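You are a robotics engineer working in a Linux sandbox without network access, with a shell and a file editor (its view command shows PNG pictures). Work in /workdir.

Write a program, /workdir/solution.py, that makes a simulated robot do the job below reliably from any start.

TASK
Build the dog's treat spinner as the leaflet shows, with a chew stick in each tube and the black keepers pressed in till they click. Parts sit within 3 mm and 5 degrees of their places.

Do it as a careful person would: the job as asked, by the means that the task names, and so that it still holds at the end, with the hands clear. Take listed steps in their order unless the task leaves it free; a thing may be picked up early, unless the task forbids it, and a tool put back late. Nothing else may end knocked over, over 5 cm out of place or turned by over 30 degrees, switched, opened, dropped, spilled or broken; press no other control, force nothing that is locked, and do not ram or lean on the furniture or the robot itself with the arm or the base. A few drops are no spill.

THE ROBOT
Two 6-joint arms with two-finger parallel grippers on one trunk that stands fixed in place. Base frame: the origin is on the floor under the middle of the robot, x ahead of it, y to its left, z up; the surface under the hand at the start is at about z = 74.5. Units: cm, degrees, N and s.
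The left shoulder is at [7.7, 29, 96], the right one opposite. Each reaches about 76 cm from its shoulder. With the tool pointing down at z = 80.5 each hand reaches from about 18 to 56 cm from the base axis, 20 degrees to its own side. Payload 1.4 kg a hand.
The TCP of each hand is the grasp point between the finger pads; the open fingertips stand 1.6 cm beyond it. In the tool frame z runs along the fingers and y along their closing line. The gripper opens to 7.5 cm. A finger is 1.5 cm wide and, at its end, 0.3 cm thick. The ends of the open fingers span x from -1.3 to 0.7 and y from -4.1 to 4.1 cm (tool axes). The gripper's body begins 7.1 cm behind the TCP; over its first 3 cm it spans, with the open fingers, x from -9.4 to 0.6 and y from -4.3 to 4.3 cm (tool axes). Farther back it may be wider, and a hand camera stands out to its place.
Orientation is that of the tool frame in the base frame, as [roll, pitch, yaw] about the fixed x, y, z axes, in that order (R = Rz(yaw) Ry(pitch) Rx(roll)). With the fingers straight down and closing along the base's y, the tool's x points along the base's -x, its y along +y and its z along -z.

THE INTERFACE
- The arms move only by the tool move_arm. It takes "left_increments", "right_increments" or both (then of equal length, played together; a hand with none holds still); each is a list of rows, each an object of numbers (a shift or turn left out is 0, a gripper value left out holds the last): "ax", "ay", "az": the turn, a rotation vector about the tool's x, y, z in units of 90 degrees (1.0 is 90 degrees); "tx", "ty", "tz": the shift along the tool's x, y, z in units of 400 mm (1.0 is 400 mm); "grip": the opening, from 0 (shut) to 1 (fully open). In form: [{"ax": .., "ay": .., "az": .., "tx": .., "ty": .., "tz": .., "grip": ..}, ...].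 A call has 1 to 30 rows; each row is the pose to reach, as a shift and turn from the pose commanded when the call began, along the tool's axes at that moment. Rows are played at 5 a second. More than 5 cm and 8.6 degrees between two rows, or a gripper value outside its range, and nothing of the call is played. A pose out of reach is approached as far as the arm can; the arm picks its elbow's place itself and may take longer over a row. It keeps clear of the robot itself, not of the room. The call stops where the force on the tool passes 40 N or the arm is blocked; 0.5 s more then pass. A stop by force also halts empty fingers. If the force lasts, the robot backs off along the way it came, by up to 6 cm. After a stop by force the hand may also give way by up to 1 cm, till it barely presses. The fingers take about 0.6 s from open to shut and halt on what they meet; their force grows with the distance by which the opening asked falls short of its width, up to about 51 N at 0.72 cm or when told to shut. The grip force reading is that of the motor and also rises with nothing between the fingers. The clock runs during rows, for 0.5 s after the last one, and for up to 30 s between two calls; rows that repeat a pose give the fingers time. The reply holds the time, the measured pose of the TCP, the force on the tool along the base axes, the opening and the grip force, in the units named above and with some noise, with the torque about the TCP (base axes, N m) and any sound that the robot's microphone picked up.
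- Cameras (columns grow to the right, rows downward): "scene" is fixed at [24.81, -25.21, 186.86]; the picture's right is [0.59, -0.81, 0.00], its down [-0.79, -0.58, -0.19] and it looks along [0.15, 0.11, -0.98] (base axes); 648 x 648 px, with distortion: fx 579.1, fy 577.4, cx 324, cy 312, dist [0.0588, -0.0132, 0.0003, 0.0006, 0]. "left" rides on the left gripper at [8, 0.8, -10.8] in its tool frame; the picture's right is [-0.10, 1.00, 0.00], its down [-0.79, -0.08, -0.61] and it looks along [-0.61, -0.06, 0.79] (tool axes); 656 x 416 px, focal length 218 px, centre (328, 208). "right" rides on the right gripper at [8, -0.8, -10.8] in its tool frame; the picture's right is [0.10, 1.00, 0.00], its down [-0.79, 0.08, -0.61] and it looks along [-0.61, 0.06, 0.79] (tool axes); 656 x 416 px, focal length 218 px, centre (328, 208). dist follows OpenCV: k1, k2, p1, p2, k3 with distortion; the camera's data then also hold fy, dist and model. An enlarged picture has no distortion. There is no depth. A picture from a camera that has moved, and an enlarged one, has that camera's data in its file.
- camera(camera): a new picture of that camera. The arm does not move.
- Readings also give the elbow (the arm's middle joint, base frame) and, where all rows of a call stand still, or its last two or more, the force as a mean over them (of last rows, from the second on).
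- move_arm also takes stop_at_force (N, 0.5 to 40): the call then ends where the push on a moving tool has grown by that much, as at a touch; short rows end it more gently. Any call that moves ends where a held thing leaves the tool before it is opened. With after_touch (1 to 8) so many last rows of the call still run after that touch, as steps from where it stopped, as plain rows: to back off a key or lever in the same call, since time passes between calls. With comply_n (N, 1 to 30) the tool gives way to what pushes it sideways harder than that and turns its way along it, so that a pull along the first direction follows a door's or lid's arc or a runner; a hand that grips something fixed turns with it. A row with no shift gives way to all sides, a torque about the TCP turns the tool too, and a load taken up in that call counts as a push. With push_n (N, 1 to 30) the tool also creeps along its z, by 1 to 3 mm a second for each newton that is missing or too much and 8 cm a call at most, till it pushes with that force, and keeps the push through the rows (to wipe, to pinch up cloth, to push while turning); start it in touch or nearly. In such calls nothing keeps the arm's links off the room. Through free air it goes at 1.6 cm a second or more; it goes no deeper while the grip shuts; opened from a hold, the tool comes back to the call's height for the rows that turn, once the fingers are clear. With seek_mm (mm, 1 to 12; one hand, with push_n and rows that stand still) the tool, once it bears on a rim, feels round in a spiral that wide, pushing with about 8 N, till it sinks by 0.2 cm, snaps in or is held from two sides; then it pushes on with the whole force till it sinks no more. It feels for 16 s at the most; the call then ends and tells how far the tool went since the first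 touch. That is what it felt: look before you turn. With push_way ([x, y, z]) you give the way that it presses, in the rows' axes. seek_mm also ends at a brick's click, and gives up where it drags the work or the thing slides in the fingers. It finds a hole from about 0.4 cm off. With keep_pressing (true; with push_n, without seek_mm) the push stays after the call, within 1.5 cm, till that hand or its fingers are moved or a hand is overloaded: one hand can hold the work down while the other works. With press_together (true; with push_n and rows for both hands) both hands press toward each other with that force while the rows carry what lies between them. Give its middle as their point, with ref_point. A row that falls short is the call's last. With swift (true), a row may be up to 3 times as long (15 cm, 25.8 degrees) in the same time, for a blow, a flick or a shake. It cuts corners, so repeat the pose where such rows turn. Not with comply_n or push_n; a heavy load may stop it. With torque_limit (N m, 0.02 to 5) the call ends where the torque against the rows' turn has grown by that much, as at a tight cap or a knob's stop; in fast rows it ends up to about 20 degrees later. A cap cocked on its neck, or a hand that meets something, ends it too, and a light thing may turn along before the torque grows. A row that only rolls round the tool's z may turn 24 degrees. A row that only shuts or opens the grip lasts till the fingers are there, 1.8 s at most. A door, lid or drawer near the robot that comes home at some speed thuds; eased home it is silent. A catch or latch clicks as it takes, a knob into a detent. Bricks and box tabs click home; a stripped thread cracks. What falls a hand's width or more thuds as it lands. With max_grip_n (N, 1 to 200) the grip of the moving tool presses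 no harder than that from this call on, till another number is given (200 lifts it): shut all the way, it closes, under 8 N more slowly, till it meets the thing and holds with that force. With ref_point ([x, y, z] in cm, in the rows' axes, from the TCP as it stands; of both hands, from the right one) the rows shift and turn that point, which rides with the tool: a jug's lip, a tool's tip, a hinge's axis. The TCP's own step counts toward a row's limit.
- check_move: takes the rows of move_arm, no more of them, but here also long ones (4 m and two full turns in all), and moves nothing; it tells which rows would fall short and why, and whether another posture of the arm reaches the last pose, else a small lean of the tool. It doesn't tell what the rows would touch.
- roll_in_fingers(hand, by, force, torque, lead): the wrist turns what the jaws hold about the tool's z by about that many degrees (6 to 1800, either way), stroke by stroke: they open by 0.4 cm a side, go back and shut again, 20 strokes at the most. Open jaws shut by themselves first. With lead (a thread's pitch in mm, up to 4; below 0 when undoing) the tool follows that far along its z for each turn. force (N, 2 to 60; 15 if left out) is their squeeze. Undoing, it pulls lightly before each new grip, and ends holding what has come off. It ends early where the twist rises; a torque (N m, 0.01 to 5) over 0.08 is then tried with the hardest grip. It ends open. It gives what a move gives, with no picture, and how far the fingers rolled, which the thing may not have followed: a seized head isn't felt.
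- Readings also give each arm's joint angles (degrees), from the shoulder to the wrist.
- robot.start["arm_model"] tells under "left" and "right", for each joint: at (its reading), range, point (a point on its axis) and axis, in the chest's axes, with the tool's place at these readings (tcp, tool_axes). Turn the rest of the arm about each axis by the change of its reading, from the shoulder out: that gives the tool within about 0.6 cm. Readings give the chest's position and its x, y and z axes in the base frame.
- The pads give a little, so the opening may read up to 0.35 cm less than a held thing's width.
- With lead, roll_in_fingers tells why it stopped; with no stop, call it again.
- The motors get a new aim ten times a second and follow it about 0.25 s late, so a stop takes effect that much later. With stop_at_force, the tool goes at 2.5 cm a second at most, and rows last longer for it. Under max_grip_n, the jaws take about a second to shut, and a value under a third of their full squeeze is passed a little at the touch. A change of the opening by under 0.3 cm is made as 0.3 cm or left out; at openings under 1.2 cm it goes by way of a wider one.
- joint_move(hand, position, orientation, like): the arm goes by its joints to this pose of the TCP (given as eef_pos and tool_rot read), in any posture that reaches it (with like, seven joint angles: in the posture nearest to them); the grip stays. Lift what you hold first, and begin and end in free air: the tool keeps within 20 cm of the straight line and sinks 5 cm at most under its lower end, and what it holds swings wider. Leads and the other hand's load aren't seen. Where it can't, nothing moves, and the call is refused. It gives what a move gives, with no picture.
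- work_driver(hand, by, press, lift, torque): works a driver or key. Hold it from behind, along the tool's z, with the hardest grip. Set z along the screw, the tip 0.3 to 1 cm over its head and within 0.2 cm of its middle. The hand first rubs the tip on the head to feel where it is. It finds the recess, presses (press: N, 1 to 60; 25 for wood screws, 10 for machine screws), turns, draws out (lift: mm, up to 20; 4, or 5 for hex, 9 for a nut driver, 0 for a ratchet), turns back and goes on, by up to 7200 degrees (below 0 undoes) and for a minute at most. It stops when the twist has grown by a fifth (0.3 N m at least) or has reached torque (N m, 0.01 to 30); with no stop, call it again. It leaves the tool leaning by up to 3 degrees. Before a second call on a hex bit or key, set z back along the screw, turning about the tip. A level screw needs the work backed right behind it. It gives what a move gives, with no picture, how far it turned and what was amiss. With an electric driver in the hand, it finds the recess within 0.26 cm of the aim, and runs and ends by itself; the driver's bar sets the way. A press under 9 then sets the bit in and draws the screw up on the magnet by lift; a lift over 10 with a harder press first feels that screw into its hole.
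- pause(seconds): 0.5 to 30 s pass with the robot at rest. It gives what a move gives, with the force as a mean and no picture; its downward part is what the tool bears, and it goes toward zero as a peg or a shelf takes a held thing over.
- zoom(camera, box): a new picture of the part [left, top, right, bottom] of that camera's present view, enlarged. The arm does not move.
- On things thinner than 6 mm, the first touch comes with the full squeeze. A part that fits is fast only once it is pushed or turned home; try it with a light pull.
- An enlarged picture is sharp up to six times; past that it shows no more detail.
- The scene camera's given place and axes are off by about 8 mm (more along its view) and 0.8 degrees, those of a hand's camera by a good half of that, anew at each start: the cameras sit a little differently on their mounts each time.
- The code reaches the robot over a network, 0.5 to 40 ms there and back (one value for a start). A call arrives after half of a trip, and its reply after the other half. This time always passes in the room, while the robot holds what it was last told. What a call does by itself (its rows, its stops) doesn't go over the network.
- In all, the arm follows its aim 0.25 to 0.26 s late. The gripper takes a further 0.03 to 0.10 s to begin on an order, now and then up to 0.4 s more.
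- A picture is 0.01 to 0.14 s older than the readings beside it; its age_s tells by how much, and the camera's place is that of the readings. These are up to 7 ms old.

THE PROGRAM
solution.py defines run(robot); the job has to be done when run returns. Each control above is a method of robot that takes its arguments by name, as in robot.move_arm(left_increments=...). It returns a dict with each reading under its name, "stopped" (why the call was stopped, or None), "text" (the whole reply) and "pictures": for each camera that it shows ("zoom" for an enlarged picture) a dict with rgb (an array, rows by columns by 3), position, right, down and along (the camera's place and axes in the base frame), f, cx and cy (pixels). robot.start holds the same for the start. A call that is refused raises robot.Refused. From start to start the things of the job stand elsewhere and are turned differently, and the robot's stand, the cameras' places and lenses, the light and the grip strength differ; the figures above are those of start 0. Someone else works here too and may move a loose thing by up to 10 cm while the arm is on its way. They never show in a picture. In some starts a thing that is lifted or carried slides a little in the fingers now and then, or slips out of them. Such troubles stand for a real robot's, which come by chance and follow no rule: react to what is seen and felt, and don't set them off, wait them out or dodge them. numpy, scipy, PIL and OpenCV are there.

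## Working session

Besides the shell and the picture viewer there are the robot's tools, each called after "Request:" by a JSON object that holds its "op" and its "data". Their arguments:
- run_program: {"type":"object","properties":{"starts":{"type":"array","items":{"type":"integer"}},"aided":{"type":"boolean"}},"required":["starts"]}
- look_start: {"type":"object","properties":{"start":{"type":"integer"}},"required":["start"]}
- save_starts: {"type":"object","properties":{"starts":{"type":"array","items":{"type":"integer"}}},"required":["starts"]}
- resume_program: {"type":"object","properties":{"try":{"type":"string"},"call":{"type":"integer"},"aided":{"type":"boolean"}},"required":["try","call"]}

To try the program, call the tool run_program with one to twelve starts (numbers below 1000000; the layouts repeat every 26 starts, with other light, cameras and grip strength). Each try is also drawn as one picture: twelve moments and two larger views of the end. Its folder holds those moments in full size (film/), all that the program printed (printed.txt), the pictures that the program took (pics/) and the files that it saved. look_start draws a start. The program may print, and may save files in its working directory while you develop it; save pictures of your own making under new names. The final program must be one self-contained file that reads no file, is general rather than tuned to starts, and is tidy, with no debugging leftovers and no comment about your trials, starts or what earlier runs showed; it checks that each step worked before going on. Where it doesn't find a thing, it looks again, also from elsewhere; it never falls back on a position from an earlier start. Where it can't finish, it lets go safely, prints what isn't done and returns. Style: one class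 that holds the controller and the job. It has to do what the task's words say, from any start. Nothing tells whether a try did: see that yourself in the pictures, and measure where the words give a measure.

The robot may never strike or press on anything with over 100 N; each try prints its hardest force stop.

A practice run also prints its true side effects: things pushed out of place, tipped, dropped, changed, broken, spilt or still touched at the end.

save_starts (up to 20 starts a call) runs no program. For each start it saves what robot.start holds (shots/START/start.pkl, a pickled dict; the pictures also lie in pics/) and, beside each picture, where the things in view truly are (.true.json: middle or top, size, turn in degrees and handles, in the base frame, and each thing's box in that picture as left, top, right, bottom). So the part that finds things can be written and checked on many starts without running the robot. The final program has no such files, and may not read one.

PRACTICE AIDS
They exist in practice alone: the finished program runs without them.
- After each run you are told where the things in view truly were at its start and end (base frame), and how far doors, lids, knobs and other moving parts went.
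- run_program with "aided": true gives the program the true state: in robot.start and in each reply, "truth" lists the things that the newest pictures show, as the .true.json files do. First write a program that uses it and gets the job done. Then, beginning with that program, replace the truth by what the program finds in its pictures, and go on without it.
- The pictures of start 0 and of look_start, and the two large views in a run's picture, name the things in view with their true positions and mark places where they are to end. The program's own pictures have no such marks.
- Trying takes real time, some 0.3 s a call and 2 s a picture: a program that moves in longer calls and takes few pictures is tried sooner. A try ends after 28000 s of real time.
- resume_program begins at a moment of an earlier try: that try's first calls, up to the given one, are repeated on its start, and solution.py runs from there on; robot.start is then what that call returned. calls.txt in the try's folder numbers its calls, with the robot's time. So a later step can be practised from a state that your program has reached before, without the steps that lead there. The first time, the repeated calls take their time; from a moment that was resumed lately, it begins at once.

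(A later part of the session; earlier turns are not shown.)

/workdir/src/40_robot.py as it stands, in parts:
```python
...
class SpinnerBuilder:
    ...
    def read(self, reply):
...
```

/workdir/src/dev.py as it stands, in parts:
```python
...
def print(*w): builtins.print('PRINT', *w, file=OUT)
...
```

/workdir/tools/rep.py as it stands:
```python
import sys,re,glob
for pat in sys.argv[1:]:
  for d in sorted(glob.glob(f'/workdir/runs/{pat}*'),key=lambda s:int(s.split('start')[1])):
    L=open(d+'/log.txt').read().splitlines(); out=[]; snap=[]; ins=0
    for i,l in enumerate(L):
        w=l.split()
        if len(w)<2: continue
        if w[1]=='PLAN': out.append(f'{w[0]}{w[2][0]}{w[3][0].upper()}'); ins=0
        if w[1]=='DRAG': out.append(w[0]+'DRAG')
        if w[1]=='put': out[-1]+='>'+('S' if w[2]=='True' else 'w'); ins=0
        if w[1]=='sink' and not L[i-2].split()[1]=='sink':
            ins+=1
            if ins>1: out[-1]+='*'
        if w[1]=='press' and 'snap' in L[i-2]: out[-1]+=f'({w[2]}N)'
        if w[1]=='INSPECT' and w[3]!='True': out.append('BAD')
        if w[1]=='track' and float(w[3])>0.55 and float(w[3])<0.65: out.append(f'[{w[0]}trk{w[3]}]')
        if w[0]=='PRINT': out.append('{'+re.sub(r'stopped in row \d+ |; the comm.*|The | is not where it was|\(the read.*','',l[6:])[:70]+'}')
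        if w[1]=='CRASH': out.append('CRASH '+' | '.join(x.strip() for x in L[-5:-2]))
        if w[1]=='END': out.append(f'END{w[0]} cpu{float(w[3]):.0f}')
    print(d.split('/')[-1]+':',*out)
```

```bash
cd /workdir && python3 tools/rep.py 017; grep TRUTH runs/017_start[03]/log.txt; grep -A28 "PLAN stick" runs/017_start0/log.txt | grep -v "  drive" | cut -c1-170| head -40;  grep -E "INSPECT (stick|tube)" runs/017_start[03]/log.txt
```

```text
017_start0: 34pR>S 65pL>w 87pL>S 122pL>w 145pL>S* 189pL>S 222tR>w 245tR>S 279tR>S 312tR>S 346kR>S(17N) 383kR>S 426kR [430trk0.58]>S(17N) 465kL {keeper.} 479kR>S(14N) 517kL>S(14N) 556sR>S 592sR>S [625trk0.56] 625sR>S [669trk0.6] {spinner is built.} END670 cpu101
017_start1: 65pR>S 96pL>w 118pL>S 156pL>w 179pL>S 214pL>w 235pL>S 268tR>S {Stopped: (right hand): the held thing left the tool} {tube.} 290tR>w {Stopped: (right hand): the held thing left the tool} {tube.} 311tR>w 333tL {Stopped: (left hand): the held thing left the tool} {tube.} 353tL>S 388tR>S 422tR>w 444tR>S [476trk0.64] BAD 480kR>S 522kR>S(17N) 561kL>S*** {keeper.} 719kL>S***********>S********* [962trk0.56] 962kL 973kL>w 995kR>S**(14N) BAD [1199trk0.63] {Not in place, counting from the left: keeper 1, stick 1, stick 2, stic} END1208 cpu229
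017_start2: 33pL>w 61pL>S 97pL>w 119pL>S 151pL>w 180pL>S 224DRAG 239DRAG 263DRAG 279DRAG {post.} 303DRAG 318DRAG {post.} 343DRAG {Not in place, counting from the left: post 1, tube 1, tube 2, tube 3, } END530 cpu100
017_start3: 33pL>S 66pL>S 97pL>S 131pL>w 154pL>S 185tR>S 220tR>S 255tR>S 289kL>w 310kR>S**(14N) 376kL>w 398kL>S*(14N) 448kL>S {Stopped: (left hand): the arm was blocked}>w 497kL>S***(14N) 574kL>w 596kL>S(14N) 634sL>S 667sL>S 700sR>S [744trk0.61] {spinner is built.} END745 cpu135
runs/017_start0/log.txt:670 TRUTH [(' post', [50.7, -16.8, 82.1], 0), (' post', [50.7, -10.6, 82.1], 0), (' post', [50.7, 1.8, 82.1], 0), (' post', [50.7, -4.4, 82.1], 0), (' tube', [50.6, -1.3, 84.6], 1), ('stick', [50.7, -1.5, 86.1], 1), (' tube', [50.7, -7.5, 84.6], 0), ('stick', [50.7, -13.7, 86.1], 0), (' tube', [50.7, -13.8, 84.6], 0), ('stick', [50.6, -7.8, 86.1], 0), ('eeper', [50.7, -10.6, 88.5], 0), ('eeper', [50.7, -4.4, 88.5], 0), ('eeper', [50.7, 1.8, 88.5], 0), ('eeper', [50.7, -16.8, 88.5], 0), ('towel', [25.0, 70.2, 88.2], None), ('board', [15.0, 70.0, 43.9], 0)]
runs/017_start3/log.txt:745 TRUTH [(' post', [45.7, 4.4, 82.1], 0), (' post', [45.7, -1.8, 82.1], 0), (' post', [45.7, 10.6, 82.1], 0), (' post', [45.7, 16.8, 82.1], 0), (' tube', [45.7, 13.7, 84.6], 1), ('stick', [45.6, 13.7, 86.1], 1), (' tube', [45.8, 7.5, 84.6], 1), ('stick', [45.7, 7.6, 86.1], 1), (' tube', [45.7, 1.2, 84.6], 0), ('stick', [45.7, 1.2, 86.1], 0), ('eeper', [45.7, 4.4, 88.5], 0), ('eeper', [45.7, 16.8, 88.5], 0), ('eeper', [45.7, 10.6, 88.5], 0), ('eeper', [45.7, -1.8, 88.5], 0), ('towel', [20.0, 85.2, 88.2], None)]
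556 PLAN stick right 6.3 2.0 [-12.49 -21.06   4.85] z [ 0.14 -0.48 -0.86] x [ 0.22 -0.84  0.5 ] [[0.  0.  4.2]]
560 track stick 0.83 [-0.07 -0.07 -0.   -0.01  0.09  0.02]
563   grip 0 1.8 19.0 F [-1.1  0.  -0.5]
566 hold [0.91 0.94] 0.78 [-0.    0.   -0.    0.03  0.12  0.01]
566 put True [ 0.03  6.2  10.2 ] [0. 0. 1.] tool z [ 0.    0.5  -0.87]
570 hold [0.92 0.83] 0.7 [ 0.01 -0.    0.    0.05  0.01  0.03]
574 hold [0.94 0.92] 0.82 [ 0.    0.   -0.    0.05 -0.04  0.03]
576 sink 8.25 0 [-0.16 -0.07  8.02] [2.6 0.6 0.2]
577 sink 6.98 0 [-0.09 -0.04  6.89] [ 3.7  0.8 -0.6]
578 sink 5.7 0 [-0.14 -0.12  5.61] [ 3.2  0.9 -0.3]
579 sink 4.42 0 [-0.09 -0.08  4.4 ] [ 2.4  0.3 -0.1]
580 sink 3.15 0 [-0.13 -0.05  3.04] [-3.6 -0.8 -0.8]
581 sink 1.87 0 [-0.06 -0.04  2.  ] [-1.3  0.1 -0.3]
582 sink 0.6 0 [-0.02  0.17  0.77] [ 1.7  0.2 -0.5]
--
592 PLAN stick right 5.9 2.0 [-12.41 -35.     4.89] z [ 0.27  0.43 -0.86] x [0.43 0.75 0.5 ] [[0.  0.  4.2]]
595 track stick 0.85 [-0.03 -0.02  0.   -0.12  0.04 -0.06]
598   grip 0 1.81 18.2 F [-0.3  0.5 -0.4]
601 hold [0.94 0.  ] 0.77 [0.08 0.   0.04 0.02 0.38 0.01]
601 put True [-0.01 -0.03 10.2 ] [0. 0. 1.] tool z [-0.    0.49 -0.87]
604 hold [0.92 0.95] 0.73 [ 0.01  0.    0.    0.   -0.1  -0.  ]
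608 hold [0.94 0.95] 0.87 [-0.02 -0.01 -0.02  0.05 -0.41  0.03]
610 sink 8.25 0 [-0.16 -0.17  8.13] [1.9 1.  0.7]
611 sink 6.98 0 [-0.11 -0.15  7.05] [ 0.6  0.4 -1.4]
612 sink 5.7 0 [-0.08 -0.08  5.74] [ 1.2  0.8 -0.9]
613 sink 4.42 0 [ 0.07 -0.12  4.55] [-0.4  0.   0.6]
614 sink 3.15 0 [-0.02 -0.13  3.21] [ 1.1 -1.   0.8]
615 sink 1.87 0 [ 0.03 -0.11  2.06] [0.3 0.3 0.2]
616 sink 0.6 0 [-0.   -0.06  0.69] [-1.6  0.4 -0.7]
619 hold [0.93 0.94] 0.67 [ 0.    0.   -0.    0.    0.11  0.  ]
--
625 PLAN stick right 6.1 2.0 [-12.56 -28.06   4.95] z [-0.02 -0.51 -0.86] x [ 0.   -0.86  0.51] [[0.  0.  4.2]]
629 track stick 0.86 [ 0.04 -0.05  0.   -0.01 -0.05  0.03]
632   grip 0 1.81 19.5 F [0.2 0.3 0.5]
635 hold [0.91 0.91] 0.86 [ 0.01 -0.    0.   -0.01 -0.32 -0.01]
635 put True [-0.02 -6.22 10.2 ] [0. 0. 1.] tool z [ 0.36 -0.36 -0.86]
638 hold [0.96 0.81] 0.72 [ 0.04 -0.    0.02  0.02  0.39  0.01]
642 hold [0.97 0.89] 0.85 [ 0.   -0.01 -0.   -0.01 -0.07 -0.  ]
644 sink 8.25 0 [-0.12 -0.06  8.27] [ 1.2  2.5 -0.5]
645 sink 6.98 0 [-0.06 -0.07  7.07] [-1.  -1.4 -1.3]
runs/017_start0/log.txt:279 INSPECT tube True [0.93 0.96] [ 0.08  0.05 -0.03  0.04 -0.01 -1.01]
runs/017_start0/log.txt:312 INSPECT tube True [0.89 0.96] [ 0.05 -0.    0.04 -0.11 -0.87 -0.36]
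runs/017_start0/log.txt:346 INSPECT tube True [0.86 0.95] [ 0.08 -0.03  0.02 -0.19 -0.69 -1.41]
runs/017_start0/log.txt:592 INSPECT stick True [0.96 0.93] [ 0.21 -0.13  0.36  0.87  2.85 -0.13]
runs/017_start0/log.txt:625 INSPECT stick True [0.84 0.91] [0.13 0.1  0.24 3.85 1.42 0.1 ]
runs/017_start0/log.txt:660 INSPECT stick True [0.93 0.94] [ 0.17  0.04  0.3  -0.29  2.4   0.11]
runs/017_start0/log.txt:663 INSPECT tube True [0.94 0.94] [ 0.01  0.02 -0.08 -0.23  0.07 -2.25]
runs/017_start0/log.txt:666 INSPECT tube True [0.95 0.92] [ 0.1  -0.03 -0.04  0.05 -0.71 -0.59]
runs/017_start0/log.txt:669 INSPECT tube True [0.96 0.92] [ 0.1  -0.07  0.   -0.01 -0.88 -0.22]
runs/017_start3/log.txt:220 INSPECT tube True [0.95 0.89] [ 0.15  0.07 -0.05 -0.27 -0.19 -1.66]
runs/017_start3/log.txt:255 INSPECT tube True [0.85 0.93] [ 0.09  0.1  -0.02 -0.1   0.16 -0.76]
runs/017_start3/log.txt:289 INSPECT tube True [0.92 0.93] [ 0.04  0.03  0.06 -0.29 -1.38 -1.25]
runs/017_start3/log.txt:667 INSPECT stick True [0.84 0.87] [0.11 0.05 0.21 0.27 1.68 0.05]
runs/017_start3/log.txt:700 INSPECT stick True [0.88 0.86] [ 0.16  0.09  0.28 -0.78  2.55  0.1 ]
runs/017_start3/log.txt:735 INSPECT stick True [0.95 0.9 ] [ 0.15 -0.06  0.25  0.94  1.96 -0.09]
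runs/017_start3/log.txt:738 INSPECT tube True [0.95 0.94] [-0.01  0.06  0.05  0.07 -1.81  0.66]
runs/017_start3/log.txt:741 INSPECT tube True [0.91 0.91] [ 0.12 -0.01 -0.03  0.03 -1.28  0.26]
runs/017_start3/log.txt:744 INSPECT tube True [0.93 0.9 ] [ 0.17 -0.06 -0.08  0.27 -0.43  0.11]
```

```bash
cd /workdir && awk '$1>=444 && $1<=725' runs/017_start1/log.txt | grep -v "  drive" | grep -v "black 0\.[0-4]" | cut -c1-150 | head -130
```

```text
444 track tube 0.9 [-0.23  0.17 -0.03 -0.35 -0.66 -0.61]
444 PLAN tube right 4.3 3.8 [  2.22 -34.79   4.83] z [ 0.51 -0.01 -0.86] x [-0.86  0.   -0.51] [[0. 0. 3.]]
447 track tube 0.78 [ 0.05 -0.12 -0.2   0.72  0.02  0.45]
450   grip 0 3.72 26.2 F [0.3 0.1 2. ]
453 hold [0.92 0.86] 0.84 [-0.05  0.04  0.27 -0.61 -0.67 -0.11]
453 put True [-0.02 -6.22  9.3 ] [0. 0. 1.] tool z [ 0.01  0.49 -0.87]
456 hold [0.71 0.87] 0.79 [-0.09 -0.01  0.19  0.02  0.97  0.14]
461 hold [0.94 0.93] 0.86 [ 0.22 -0.01 -0.17  0.23  0.94 -0.1 ]
463 sink 1.55 0 [-0.04  0.01  1.57] [-0.5  0.3  0.6]
464 sink 1.12 0 [0.   0.03 1.1 ] [1.9 0.7 0.5]
465 sink 0.7 0 [0.03 0.02 0.72] [ 0.4 -1.   0.3]
466 sink 0.28 0 [ 0.03 -0.    0.33] [-0.3  0.2 -0.6]
467 sink -0.15 0 [ 0.04  0.01 -0.03] [3.5 1.6 4.7]
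470 hold [0.94 0.95] 0.75 [ 0.03 -0.   -0.02  0.07  0.55 -0.17]
470 in [ 0.05 -0.05 -0.03 -0.85 -0.2  -0.15]
471   grip 5.82 5.84 0.1 F [ 0.  -1.6 -0.2]
476 track tube 0.64 [ 0.19 -0.06 -0.11  0.58 -0.51  5.67]
476 INSPECT tube False [0.84 0.84] [ 0.19 -0.06 -0.11  0.58 -0.51  5.67]
480 track tube 0.72 [ 0.02 -0.14  0.06 -0.54 -0.23  0.09]
480 INSPECT tube True [0.89 0.88] [ 0.02 -0.14  0.06 -0.54 -0.23  0.09]
480 PLAN keeper right 5.3 4.0 [-12.33  15.92   0.86] z [ 0.56  0.44 -0.7 ] x [-0.55 -0.43 -0.72] [[0.   0.25 1.  ]]
485 track keeper 0.88 [ 0.12  0.06 -0.   -0.03  0.39  0.53]
488   grip 0 3.92 55.2 F [-1.4 -1.6  1.1]
491 hold [0.87 0.66] 0.51 [ 0.13 -0.01 -0.03 -0.03 -3.62 -0.02]
491 hold [0.87 0.66] 0.85 [ 0.18 -0.01  0.27  0.06  8.45 -0.03]
491 put True [ 0.01 -9.35 13.2 ] [0. 0. 1.] tool z [ 0.    0.59 -0.8 ]
495 hold [0.89 0.81] 0.82 [ 0.01  0.   -0.02 -0.01 -0.19  0.05]
499 hold [0.91 0.81] 0.9 [ 0.01 -0.   -0.02 -0.01  0.07  0.01]
501 sink 0.55 0 [-0.03 -0.06  0.56] [ 2.9 -0.3  0.3]
502 sink 0.2 0 [-0.04 -0.16  0.24] [ 1.1 -0.3 -0.3]
503 sink -0.15 0 [-0.09 -0.02 -0.01] [ 0.7 -0.8  1.1]
506 hold [0.89 0.74] 0.9 [ 0.01  0.   -0.01  0.    0.03 -0.08]
506 in [-0.03  0.14  0.1  -0.22 -0.22  0.07]
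507 press 0 [-0.02  0.01  0.01] [2.5 0.2 1.2] 0
508 press 2 [-0.02 -0.07 -0.02] [ 1.2 -0.5  3. ] 0
509 press 5 [-0.02 -0.14 -0.23] [-3.2 -0.3  3.5] 0
510 press 8 [-0.05 -0.14 -0.34] [-2.6 -0.1  7.7] 0
511 press 11 [-0.06 -0.14 -0.47] [-3.  -0.7 12.2] 0
512 press 14 [-0.11 -0.25 -0.56] [-3.  -0.2 14.8] 0
513 press 17 [-0.16 -0.24 -0.64] [ 1.2 -1.8 19.4] 0
514 press 20 [-0.18 -0.29 -0.74] [-1.2 -0.8 20.9] 0
515 press 23 [-0.35 -0.38 -1.04] [-1.2 -1.  23.9] 0
516 press 26 [-0.4  -0.5  -1.48] [-0.5 -0.4 26.2] 0
517 press 29 [-0.51 -0.61 -1.95] [-0.8 -1.6 33.5] 0
519   grip 6.02 6.0 0.1 F [-0.9  0.4 -0.8]
522 track keeper 0.88 [-0.01  0.03 -0.03 -0.03  0.12 -0.53]
522 PLAN keeper right 5.5 4.0 [-0.06 -9.23 13.38] z [ 0.01  0.42 -0.91] x [-0.01 -0.91 -0.42] [[-0.   -0.25  1.  ]]
526 track keeper 0.78 [ 0.02 -0.   -0.07  0.03  0.21 -0.01]
529   grip 0 3.88 55.0 F [-1.6 -1.4  0.5]
532 hold [0.96 0.93] 0.8 [-0.06  0.02 -0.09  0.03 -0.29 -0.02]
532 put True [-0.04 -9.32 13.2 ] [0. 0. 1.] tool z [-0.    0.42 -0.91]
535 hold [0.95 0.84] 0.86 [ 0.01 -0.01 -0.02  0.02  0.05 -0.12]
539 hold [0.93 0.94] 0.92 [ 0.01  0.   -0.01 -0.27  0.37 -0.25]
541 sink 0.55 0 [-0.02  0.02  0.51] [-0.2 -0.3 -0.3]
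542 sink 0.2 0 [-0.03  0.06  0.16] [4.8 1.9 2. ]
543 sink -0.15 0 [-0.04  0.13  0.05] [3.  0.8 4.7]
544 sink -0.0 0 [-0.04  0.14  0.05] [4.  1.1 5.3]
547 hold [0.93 0.94] 0.91 [ 0.01 -0.01 -0.02 -0.03  0.2   0.04]
547 in [-0.01  0.07  0.11 -0.18 -0.32 -0.03]
548 press 0 [0.03 0.11 0.04] [3.2 1.5 6. ] 0
549 press 2 [-0.03  0.05 -0.  ] [-2.1 -1.1  0.6] 0
550 press 5 [ 0.02 -0.04 -0.04] [2.3 1.3 7.1] 0
551 press 8 [-0.   -0.06 -0.14] [ 1.5  0.5 10.8] 0
552 press 11 [ 0.07 -0.24 -0.18] [ 0.5  0.4 11.6] 0
553 press 14 [ 0.03 -0.28 -0.26] [ 1.6  0.  15.8] 0
554 EXTRA heard: snap
554 press 17 [-0.04 -0.33 -0.42] [ 0.4  0.1 15.8] 1
556   grip 5.98 6.0 0.1 F [-0.1  0.6 -1.6]
561 track keeper 0.9 [-0.   -0.03 -0.02  0.26  0.7  -0.38]
561 INSPECT keeper True [0.89 0.81] [-0.   -0.03 -0.02  0.26  0.7  -0.38]
561 PLAN keeper left 10.9 4.0 [ 1.62 31.7   0.92] z [-0.12  0.47 -0.88] x [-0.2   0.85  0.48] [[0.  0.5 0.8]]
565 track keeper 0.83 [-0.01 -0.   -0.01 -0.91 -0.08 -0.42]
568   grip 0 3.88 54.9 F [ 2.3 -1.4  0.6]
571 hold [0.97 0.  ] 0.46 [ 0.    0.   -0.03 -0.08 -1.31  0.01]
571 hold [0.97 0.  ] 0.88 [ 0.09 -0.    0.21 -0.81 -0.09 -0.49]
571 put True [-0.03 -3.13 13.2 ] [0. 0. 1.] tool z [-0.01 -0.87 -0.5 ]
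574 hold [0.85 0.  ] 0.82 [-0.07  0.    0.07  0.03 -1.43  0.04]
578 hold [0.85 0.  ] 0.86 [-0.04  0.    0.05 -0.14 -0.13 -0.05]
580 sink 0.55 0 [-0.07 -0.06  0.76] [0.1 0.6 0.4]
581 sink 0.2 0 [ 0.01 -0.12  0.37] [0.  0.9 0.2]
582 sink -0.15 0 [ 0.03 -0.3   0.21] [0.4 0.1 1.9]
583 sink 0.16 0 [ 0.01 -0.27  0.34] [-0.7 -0.1 -0.4]
586 hold [0.68 0.76] 0.0 [ 0. -0.  0.  0. -0. -0.]
586 hold [0.68 0.76] 0.0 [ 0. -0.  0.  0. -0. -0.]
586 in [ 0.03 -0.25  0.24 -0.76 -0.38 -0.21]
591 hold [0.84 0.  ] 0.8 [-0.01 -0.    0.03 -0.12  0.2  -0.05]
593 sink 0.55 0 [ 0.01 -0.11  0.76] [ 0.5 -0.1  0.7]
594 sink 0.2 0 [ 0.1  -0.09  0.26] [ 3.2 -1.1  1.2]
595 sink -0.15 0 [ 0.11 -0.2   0.16] [-0.1 -0.6  2.1]
596 sink 0.11 0 [ 0.06 -0.19  0.29] [-3.1  0.3 -0.3]
599 hold [0.  0.7] 0.0 [ 0. -0.  0. -0.  0.  0.]
599 hold [0.  0.7] 0.0 [ 0. -0.  0. -0.  0.  0.]
599 in [-0.01 -0.28  0.29 -0.43 -0.4  -0.4 ]
604 hold [0.85 0.  ] 0.79 [-0.01 -0.01  0.01  0.   -0.   -0.01]
606 sink 0.55 0 [-0.02 -0.02  0.69] [-2.1  0.3  0.6]
607 sink 0.2 0 [-0.01 -0.03  0.27] [-0.5 -0.6  0.5]
608 sink -0.15 0 [ 0.01 -0.2   0.16] [-3.4  1.3  3. ]
609 sink 0.11 0 [ 0.04 -0.15  0.25] [0.5 0.2 0.8]
612 hold [0.59 0.77] 0.0 [-0.  0.  0.  0.  0. -0.]
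612 hold [0.59 0.77] 0.0 [-0.  0.  0.  0.  0. -0.]
612 in [-0.02 -0.18  0.23 -0.59 -0.29 -0.31]
617 hold [0.85 0.  ] 0.83 [ 0.01  0.01 -0.   -0.07  0.35 -0.03]
619 sink 0.55 0 [ 0.09 -0.07  0.84] [ 0.2 -0.4  1.4]
620 sink 0.2 0 [-0.03 -0.01  0.4 ] [ 0.6 -0.5  0.6]
621 sink -0.15 0 [-0.04 -0.09  0.1 ] [ 1.5 -0.1  1.2]
622 sink 0.05 0 [-0.06 -0.09  0.14] [ 3.  -0.1  1.1]
625 hold [0.73 0.  ] 0.0 [-0. -0.  0.  0.  0. -0.]
625 hold [0.73 0.  ] 0.0 [-0. -0.  0.  0.  0. -0.]
625 in [-0.07 -0.08  0.13 -0.69 -0.23 -0.35]
626 press 0 [-0.   -0.03 -0.03] [1.5 0.  0.3] 1
627 press 2 [-0.04 -0.02 -0.02] [ 0.6 -1.6  0.9] 1
628 press 5 [ 0.03  0.08 -0.14] [ 3.4 -0.1  5.7] 1
629 press 8 [-0.01  0.07 -0.28] [ 3.4 -1.3  7.6] 1
630 press 11 [-0.04  0.21 -0.43] [ 0.6 -0.8 11.9] 1
631 press 14 [-0.13  0.23 -0.63] [-1.3 -0.9 12.8] 1
632 press 17 [-0.2   0.31 -0.79] [ 0.6 -0.2 19.5] 1
633 press 20 [-0.34  0.33 -1.06] [ 0.7 -0.2 22.6] 1
634 press 23 [-0.42  0.44 -1.44] [ 1.7  0.1 24.8] 1
635 press 26 [-0.37  0.59 -1.74] [ 2.3 -0.8 28.5] 1
636 press 29 [-0.4   0.57 -1.96] [-3.6  1.4 32.7] 1
637 press 32 [-0.37  0.67 -2.1 ] [ 0.5  0.2 38.8] 1
639   grip 5.98 5.96 0.0 F [-0.5  0.1  0.6]
642 track keeper 0.17 [-0.1  -0.05  0.02 -0.15 -0.38 -0.65]
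642 track keeper 0.21 [-0.2   0.39 -0.26  8.36  0.12 -1.07]
687 track keeper 0.82 [ 0.01  0.09  0.09  0.69 -0.88  0.68]
687 track keeper 0.83 [-0.01  0.01 -0.03  0.46 -0.55  0.72]
687 track stick 0.78 [-0.01 -0.06  0.01 -0.22  0.3  -0.1 ]
687 track stick 0.92 [ 0.01 -0.01  0.    0.02 -0.05  0.11]
687 track stick 0.93 [ 0.02  0.01  0.01  0.03 -0.39 -0.12]
687 keeper black 0.6 [-12.  -31.8   0. ] 0.17 [-11.94 -31.75  -0.31] [-0.5   0.    0.86]
```

```bash
cd /workdir && python3 tools/show.py 017_start1 506z 522z 578w 586w 625z 642z; cat tools/show.py
```

```text
import sys; sys.path.insert(0,'/workdir/tools')
from core import *
run=sys.argv[1]; R=records(run); ims=[]
for a in sys.argv[2:]:
    n=int(a.rstrip('wz')); r=R[min(k for k in R if k>=n)]; b,arm=world(run,r); o=overlay(b,getview(run,r))
    for i in (o[:1] if a[-1]=='w' else o[1:] if a[-1]=='z' else o): cv2.putText(i,a,(3,18),0,0.6,(0,255,0),2); ims.append(i)
save('a',mont(ims,2 if len(ims)<5 else 3,656 if len(ims)<5 else 520))
```

View /workdir/tmp/a.png

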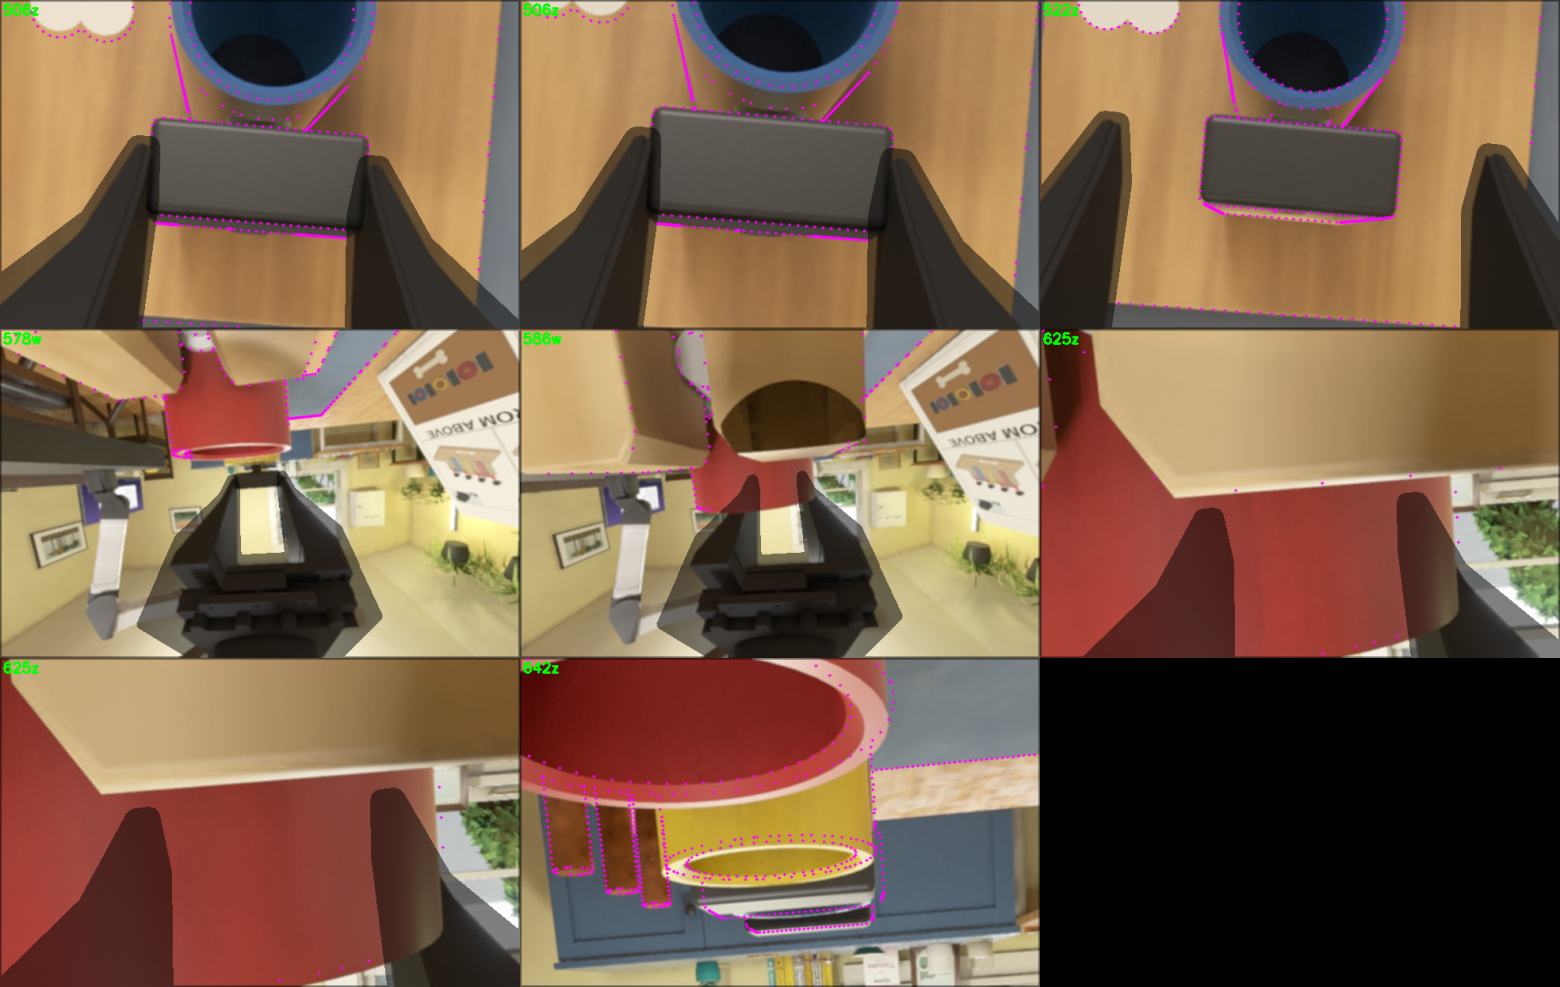

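```bash
cd /workdir && cat > tools/presses.py <<'E'
import sys,glob,re
for pat in sys.argv[1:]:
 for d in sorted(glob.glob(f'/workdir/runs/{pat}*')):
    L=[l for l in open(d+'/log.txt').read().splitlines() if '  drive' not in l]; last={}; cur=None
    for l in L:
        w=l.split()
        if len(w)<2: continue
        if w[1]=='press' and cur is None: cur=[d[-11:].split('/')[-1],w[0],re.sub(r'\[0\. 0\. 1\.\] tool z|.*True','',last['put']),'w'+last['PLAN'].split()[5],last['in'].split(' ',2)[2]]; snap=False
        if cur and 'snap' in l: snap=True
        if cur and w[1] in('INSPECT','PLAN') or cur and w[0]=='PRINT':
            print(re.sub(r' +',' ',' '.join(cur+['SNAP' if snap else 'NO',last['press'].split(' ',2)[2], '->', l[l.rfind('['):][:20] if w[1]=='INSPECT' else l[:70]]))); cur=None
        last[w[1]]=l
E
python3 tools/presses.py 016 017
```

```text
016_start1 575 [-0.03 -9.4 13.2 ] [ 0. 0.73 -0.68] w4.0 [ 0. 0.04 0.18 0.38 -0.21 0.12] SNAP 14 [-0.06 -0.24 -0.68] [ 1.5 -2. 17.9] 1 -> [ 0.49 -0.14 57. ]
016_start1 628 [-0.04 -3.2 13.2 ] [-0.01 -0.9 -0.44] w4.0 [ 0.04 -0.1 0.3 -0.4 -0. -0.05] SNAP 14 [-0.07 0.24 -0.74] [-0.5 -0.5 12.5] 2 -> [ 0.6 0.49 56.99]
016_start1 668 [ 0.09 2.97 13.2 ] [-0. -0.61 -0.79] w4.0 [ 0.05 -0.09 0.15 -0.24 -0.22 -0.34] SNAP 14 [-0.01 0.27 -0.74] [-3.5 0.2 14.4] 3 -> [ 0.27 0.46 57. ]
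016_start1 729 [-0.06 9.24 13.2 ] [ 0. -0.71 -0.7 ] w4.0 [ 0.01 -0.02 0.19 -0.86 0.19 0.4 ] SNAP 14 [-0.05 0.22 -0.74] [-2. 1.3 16.2] 4 -> [ 0.38 0.02 57. ]
016_start3 467 [ 0. -9.31 13.2 ] [-0.01 0.83 -0.56] w4.0 [-0.03 0.14 0.16 -0.96 -0.04 -0.14] SNAP 14 [-0.14 -0.28 -0.61] [ 1.7 0.9 15.2] 1 -> [ 0.28 -0.12 57. ]
016_start3 541 [ 0. -3.18 13.2 ] [ 0. -0.83 -0.56] w4.0 [ 0.07 -0.15 0.2 -0.23 -0.01 0. ] SNAP 14 [-0.07 0.34 -0.61] [-0.9 1.5 18.2] 2 -> [ 0.29 -0.51 57. ]
016_start3 602 [ 0.01 3.05 13.2 ] [ 0. -0.82 -0.57] w4.0 [-0.02 -0.12 0.15 -0.14 -0.21 0.1 ] SNAP 14 [-0.01 0.31 -0.58] [-2.1 -0.5 16.2] 3 -> [ 0.01 0.26 57. ]
016_start3 663 [-0.01 9.36 13.2 ] [ 0. -0.69 -0.72] w4.0 [-0.03 0.04 -0.22 0.75 0.11 0.01] SNAP 14 [-0. 0.12 -0.51] [ 1.5 -0.4 15.9] 4 -> [ 0.11 -0.07 57. ]
017_start0 371 [-0.01 -9.34 13.2 ] [ 0. 0.42 -0.91] w4.0 [ 0.01 0.08 0.16 -0.23 0.15 0.09] SNAP 17 [-0.02 -0.32 -0.46] [-3.1 -0.5 13.8] 1 -> [-0.04 -0.01 0.05 -
017_start0 411 [ 0.06 -3.16 13.2 ] [-0.01 0.27 -0.96] w4.0 [ 0.04 0.1 0.22 -4.71 0.04 0.57] NO 29 [-0.44 -0.73 -1.67] [ 0.1 -1.4 36. ] 1 -> 426 PLAN keeper right 5.6 4.0 [-0.01 -3.08 13.3 ] z [-0.01 0.35 -0.94
017_start0 452 [-0.03 -3.17 13.2 ] [-0.01 0.37 -0.93] w4.0 [-0.01 0.02 0.1 -0.63 0.17 0.03] SNAP 17 [-0.09 -0.12 -0.44] [ 1. 1.4 17.6] 2 -> [-0.04 0.01 0.03 
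017_start0 505 [-0.01 3.06 13.2 ] [-0.01 0.82 -0.57] w4.0 [-0.03 0.09 0.16 0.48 0.05 0.14] SNAP 14 [-0.06 -0.33 -0.69] [ 1.5 0.3 17.5] 3 -> [-0.05 0.02 0.04 
017_start0 544 [ 0.01 9.27 13.2 ] [-0.01 -0.72 -0.69] w4.0 [-0.01 0.02 0.15 2.45 0.47 -0.38] SNAP 14 [-0.05 0.18 -0.84] [ 0.9 0.3 15.8] 4 -> [-0.1 0.01 0.02 -
017_start1 507 [ 0.01 -9.35 13.2 ] [ 0. 0.59 -0.8 ] w4.0 [-0.03 0.14 0.1 -0.22 -0.22 0.07] NO 29 [-0.51 -0.61 -1.95] [-0.8 -1.6 33.5] 0 -> 522 PLAN keeper right 5.5 4.0 [-0.06 -9.23 13.38] z [ 0.01 0.42 -0.91
017_start1 548 [-0.04 -9.32 13.2 ] [-0. 0.42 -0.91] w4.0 [-0.01 0.07 0.11 -0.18 -0.32 -0.03] SNAP 17 [-0.04 -0.33 -0.42] [ 0.4 0.1 15.8] 1 -> [-0. -0.03 -0.02 
017_start1 626 [-0.03 -3.13 13.2 ] [-0.01 -0.87 -0.5 ] w4.0 [-0.07 -0.08 0.13 -0.69 -0.23 -0.35] NO 32 [-0.37 0.67 -2.1 ] [ 0.5 0.2 38.8] 1 -> PRINT The keeper is not where it was.
017_start1 1051 [-0.03 3.09 13.2 ] [-0.01 0.82 -0.57] w4.0 [-0.04 0.08 0.23 0.38 -0.05 0.16] SNAP 14 [-0.07 -0.34 -0.75] [ 0.9 0.8 14.8] 3 -> [-0.09 0.04 0. 
017_start3 364 [ 0.01 -9.29 13.2 ] [-0. 0.82 -0.57] w4.0 [-0. 0.08 0.12 -0.74 -0.08 -0.02] SNAP 14 [-0.22 -0.26 -0.62] [-0.9 -0.6 15.3] 1 -> [ 0.02 -0.03 0. -
017_start3 436 [ 0.01 -3.17 13.2 ] [-0.01 -0.82 -0.57] w4.0 [ 0.01 -0.15 0.22 -0.21 0.42 0.11] SNAP 14 [-0.05 0.44 -0.64] [-0.1 -0.1 17.1] 2 -> [ 0. -0.05 0.03 -
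017_start3 473 [ 0.04 3.04 13.2 ] [ 0. -0.87 -0.49] w4.0 [-0.02 -0.1 0.29 -1.43 -0.16 -0.21] NO 23 [-0.11 0.1 -1.05] [-0.7 0. 24.7] 2 -> PRINT Stopped: stopped in row 3 (left hand): the arm was blocked; the 
017_start3 562 [ 0.06 3.08 13.2 ] [ 0.01 -0.82 -0.57] w4.0 [ 0.05 -0.09 0.15 -0.47 0.13 -0.08] SNAP 14 [-0.06 0.3 -0.53] [-1.2 -0.2 13.9] 3 -> [-0.02 0.02 0.01 -
017_start3 622 [-0.02 9.36 13.2 ] [ 0. -0.71 -0.7 ] w4.0 [ 0.01 0.01 0.35 -1.14 -0. 0.02] SNAP 14 [-0.06 0.21 -0.57] [-0.1 0.2 17. ] 4 -> [-0.1 0.01 0.06 -
```

```bash
cd /workdir && awk '$1>=215 && $1<=400' runs/017_start2/log.txt | grep -E -A4 "DRAG" | cut -c1-190; grep -E "track post|post wood" runs/017_start2/log.txt | awk '$1>=215 && $1<=400' | cut -c1-120 | head -30;  awk '$1>=470 && $1<=490' runs/017_start3/log.txt | cut -c1-170
```

```text
224 DRAG post left [ 3.94 38.94  0.97] [4.16 1.72 0.  ] [ 0.5  -0.   -0.87] [[ 0.57 37.86  0.64]]
225   drive l 12 t299 [-0.15 37.92  4.88] err [-0.    0.05 -0.03  0.07 -0.15 -0.07] F [ 1.1  0.2 -0.2]
226   drive l 7 t301 [-0.07 37.83  2.04] err [ 0.1  -0.02  0.09  0.15 -0.08 -0.13] F [1. 1. 0.]
227   drive l 10 t304 [ 3.98 39.58  1.97] err [-0.   -0.    0.02  0.07  0.06  0.16] F [-1.8 -1.   0. ]
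228   drive l 2 t304 [ 3.62 39.42  1.82] err [ 0.01 -0.01 -0.12  0.07  0.27  0.05] F [2.5 0.4 0.1]
--
239 DRAG post left [ 7.06 40.09  0.94] [-3.06  7.39  0.  ] [ 0.71 -0.   -0.71] [[ 9.86 32.89  0.62]]
240   drive l 13 t318 [ 8.87 32.87  4.76] err [ 0.08 -0.11  0.19  0.33 -0.04  0.02] F [ 0.2 -1.   0.7]
241   drive l 7 t320 [ 8.83 32.85  1.86] err [ 0.04 -0.04  0.18  0.41 -0.12  0.15] F [-1.8  0.4  0.8]
242   drive l 18 t324 [ 5.87 40.09  1.67] err [ 0.14 -0.19 -0.01  0.09 -0.14 -0.15] F [-2.2 -0.2  0.9]
243   drive l 2 t325 [ 5.96 39.86  1.74] err [ 0.07 -0.05  0.06 -0.02 -0.34 -0.33] F [-1.1  1.4  0.3]
--
263 DRAG post left [ 6.51 46.89  0.49] [1.72 4.16 0.  ] [ 0.71 -0.   -0.71] [[ 4.35 41.96  0.15]]
265   drive l 47 t352 [ 3.48 41.86  4.28] err [ 0.06  0.04  0.03  0.13  0.11 -0.08] F [ 1.4  0.  -0.2]
266   drive l 8 t354 [ 3.33 41.97  1.26] err [ 0.04  0.01  0.05 -0.06 -0.01 -0.07] F [-1.4 -1.6  1.4]
267   drive l 10 t357 [ 5.03 46.1   1.28] err [ 0.02 -0.02  0.07 -0.01 -0.01 -0.08] F [-2.  -1.2  0.9]
268   drive l 2 t358 [ 4.8  45.71  1.  ] err [-0.06 -0.04 -0.21 -0.22  0.28 -0.29] F [ 0.8  0.9 -0.7]
--
279 DRAG post left [ 8.12 47.72  0.14] [1.72 4.16 0.  ] [ 0.87 -0.   -0.5 ] [[ 6.15 43.47 -0.17]]
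280   drive l 14 t370 [ 4.93 43.68  3.74] err [ 0.07  0.11  0.14 -0.18 -0.13  0.09] F [0.1 0.5 1.3]
281   drive l 8 t372 [ 4.88 43.48  0.67] err [ 0.03  0.01  0.09 -0.26 -0.21 -0.12] F [-0.3  0.   0.7]
282   drive l 10 t375 [ 6.68 47.6   0.71] err [ 0.11 -0.03  0.13 -0.01 -0.04  0.06] F [-3.1 -1.   1.2]
283   drive l 2 t376 [ 6.39 47.2   0.36] err [-0.03 -0.05 -0.22 -0.21  0.35 -0.05] F [ 2.5  1.6 -1.5]
--
303 DRAG post left [10.24 48.43  0.18] [-1.72  4.16  0.  ] [ 0.87 -0.   -0.5 ] [[13.   41.24  0.56]]
304   drive l 16 t402 [11.72 41.29  4.32] err [ 0.06  0.02  0.16  0.2   0.07 -0.18] F [0.7 0.8 0.5]
305   drive l 7 t404 [11.71 41.24  1.35] err [ 0.01  0.01  0.04  0.14  0.1  -0.08] F [-0.2 -0.1 -0.4]
306   drive l 10 t407 [10.05 45.25  1.35] err [ 0.08 -0.14  0.03 -0.05 -0.26 -0.3 ] F [ 0.3 -0.9  0.4]
307   drive l 2 t408 [10.17 45.    1.4 ] err [ 0.04 -0.03  0.08  0.04 -0.24 -0.29] F [-0.6  0.7 -0.2]
--
318 DRAG post left [ 9.54 51.82  0.19] [ 7.39 -3.06  0.  ] [ 0.75  0.43 -0.5 ] [[ 5.72 53.42 -0.11]]
320   drive l 38 t427 [ 4.6  52.71  3.69] err [-0.05 -0.01  0.01 -0.11  0.12 -0.  ] F [-0.1 -0.8  1. ]
321   drive l 8 t429 [ 4.58 52.8   0.7 ] err [-0.02  0.03  0.06 -0.26  0.05 -0.23] F [-0.6  0.2  0.6]
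322   drive l 18 t433 [11.98 49.8   0.78] err [-0.02  0.09  0.15  0.01  0.13 -0.03] F [-3.6 -1.3  0.9]
323   drive l 2 t434 [11.55 49.87  0.37] err [-0.08  0.01 -0.26 -0.14  0.39  0.06] F [ 3.5  0.5 -1.1]
--
343 DRAG post left [13.92 53.31  0.29] [1.72 4.16 0.  ] [ 0.75  0.43 -0.5 ] [[12.15 50.   -0.01]]
344   drive l 12 t453 [11.06 49.53  4.09] err [ 0.04  0.09  0.27 -0.31 -0.29  0.19] F [ 0.  -0.2  0.5]
345   drive l 8 t456 [11.06 49.32  0.9 ] err [ 0.03 -0.03  0.16 -0.25 -0.2   0.22] F [ 0.  -0.3  0.6]
346   drive l 10 t458 [12.83 53.52  0.85] err [ 0.08  0.01  0.11 -0.08  0.05  0.23] F [-4.2 -1.6  1.7]
347   drive l 2 t459 [12.58 53.11  0.52] err [-0.02 -0.03 -0.21 -0.14  0.34  0.03] F [ 1.8  1.7 -1. ]
215 track post 0.84 [-0.11  0.02  0.   -0.01  0.48  0.76]
224 track post 0.93 [ 0.05  0.04 -0.06 -0.12 -0.97  0.24]
239 track post 0.23 [-0.09 -0.22 -0.06 -0.55 -1.08 -4.79]
239 track post 0.92 [-0.2  -0.23 -0.02 -0.07  0.53 -9.2 ]
254 track post 0.1 [ 0.18  0.13  0.05 -0.71 -0.24 -1.64]
254 track post 0.83 [ 1.9   0.88 -0.48 -1.18  0.7  -9.53]
263 track post 0.79 [ 0.    0.01  0.03 -0.48 -0.08 -0.13]
279 track post 0.15 [-0.19 -0.02  0.01  0.02  0.33  0.39]
279 track post 0.89 [ 0.23 -2.5  -0.35  2.23 -0.15  5.96]
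294 track post 0.09 [-0.22 -0.06  0.   -0.37  0.51  1.49]
294 track post 0.48 [  1.18  -2.49  -0.5    4.96 -22.79   8.01]
294 post wood 0.76 [10.1 48.5  0. ] 0.82 [10.23 48.41  0.19] [-0.02  1.   -0.02]
303 track post 0.8 [ 0.02  0.02 -0.01  0.14 -0.07  0.01]
318 track post 0.2 [ 0.15 -0.14 -0.03 -0.24 -0.91 -0.71]
318 track post 0.88 [ 0.67  0.06  0.01  0.41  0.26 -3.11]
334 track post 0.09 [ 0.07  0.03  0.02 -0.25  0.03  4.7 ]
334 track post 0.52 [-1.81  2.56  1.78  3.27  8.14 15.38]
334 post wood 0.76 [14.3 53.4  0. ] 0.74 [13.88 53.32  0.33] [-0.01  1.    0.  ]
343 track post 0.78 [ 0.05 -0.   -0.04 -0.17 -0.35 -0.25]
358 track post 0.35 [-0.28 -0.    0.04  0.48 -0.46 -0.02]
358 track post 0.82 [ 0.82 -2.02  0.15  0.16 -0.23 -0.02]
367 track post 0.84 [-0.04 -0.02 -0.   -0.12  0.08 -0.08]
376 track post 0.84 [ 0.04  0.01 -0.02 -0.31 -0.22 -0.04]
385 track post 0.83 [ 0.02 -0.   -0.14  0.07 -0.16 -0.03]
394 track post 0.82 [-0.02  0.02  0.06  0.28  0.1   0.17]
472 hold [0.93 0.82] 0.86 [-0.03 -0.    0.06  0.06  0.9   0.2 ]
472 in [-0.02 -0.1   0.29 -1.43 -0.16 -0.21]
473   drive l 1 t626 [-0.03  4.36 14.76] err [ 0.05  0.05  0.21 -0.09 -0.29  0.05] F [3.4 0.6 0.1]
473 press 0 [0.06 0.05 0.01] [3.4 0.6 0.1] 2
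474   drive l 2 t627 [-0.03  4.39 14.71] err [ 0.11 -0.06  0.59 -1.79 -0.43  0.15] F [ 2.6 -0.2  2.2]
474 press 2 [ 0.06  0.08 -0.05] [ 2.6 -0.2  2.2] 2
475   drive l 3 t628 [-0.02  4.45 14.45] err [ 0.2  -0.24  1.36 -4.2  -0.88  0.19] F [2.9 0.2 4.2]
475 press 5 [ 0.07  0.15 -0.31] [2.9 0.2 4.2] 2
476   drive l 3 t629 [-0.06  4.27 14.29] err [ 0.26 -0.7   2.42 -7.02 -1.21 -0.3 ] F [-2.  -0.5  8.1]
476 press 8 [ 0.02 -0.03 -0.47] [-2.  -0.5  8.1] 2
477   drive l 3 t630 [-0.02  4.35 14.22] err [ 0.42 -0.94  3.44 -9.85 -1.51 -0.17] F [ 0.5  0.3 11.3]
477 press 11 [ 0.07  0.06 -0.54] [ 0.5  0.3 11.3] 2
478   drive l 3 t631 [-0.07  4.37 14.14] err [  0.49  -1.28   4.34 -12.57  -1.87   0.06] F [ 1.   0.4 15.8]
478 press 14 [ 0.02  0.08 -0.63] [ 1.   0.4 15.8] 2
479   drive l 3 t632 [-0.07  4.42 14.01] err [  0.63  -1.63   5.19 -15.5   -2.17   0.34] F [ 0.7 -0.2 19. ]
479 press 17 [ 0.03  0.13 -0.75] [ 0.7 -0.2 19. ] 2
480   drive l 3 t634 [-0.1   4.34 13.93] err [  0.74  -2.15   6.11 -18.16  -2.21   0.43] F [-0.9 -1.1 21.7]
480 press 20 [-0.01  0.05 -0.83] [-0.9 -1.1 21.7] 2
481   drive l 3 t635 [-0.18  4.39 13.72] err [  0.8   -2.58   6.83 -20.84  -2.05   0.33] F [-0.7  0.  24.7]
481 press 23 [-0.11  0.1  -1.05] [-0.7  0.  24.7] 2
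482 EXTRA stopped in row 3 (left hand): the arm was blocked; the commanded pose is now the measured one
484   drive l 3 t639 [-0.2   4.38 16.35] err [-0.1   0.16 -1.16  2.42  0.64 -0.03] F [ 0.5  0.1 -1.8]
484 put False [-14.5  10.    0.9] [-0.5  -0.87  0.  ] tool z [ 0.24  0.43 -0.87]
486   drive l 32 t646 [-15.16   8.84   5.4 ] err [-0.06 -0.1   0.14  0.28  0.03 -0.11] F [0.4 0.2 0.9]
488 hold [0.91 0.86] 0.78 [ 0.02  0.   -0.04 -0.05 -0.33  0.  ]
489   drive l 7 t649 [-15.15   8.99   2.87] err [-0.01  0.08  0.1   0.49 -0.32  0.31] F [ 0.8 -0.4 -0.1]
```

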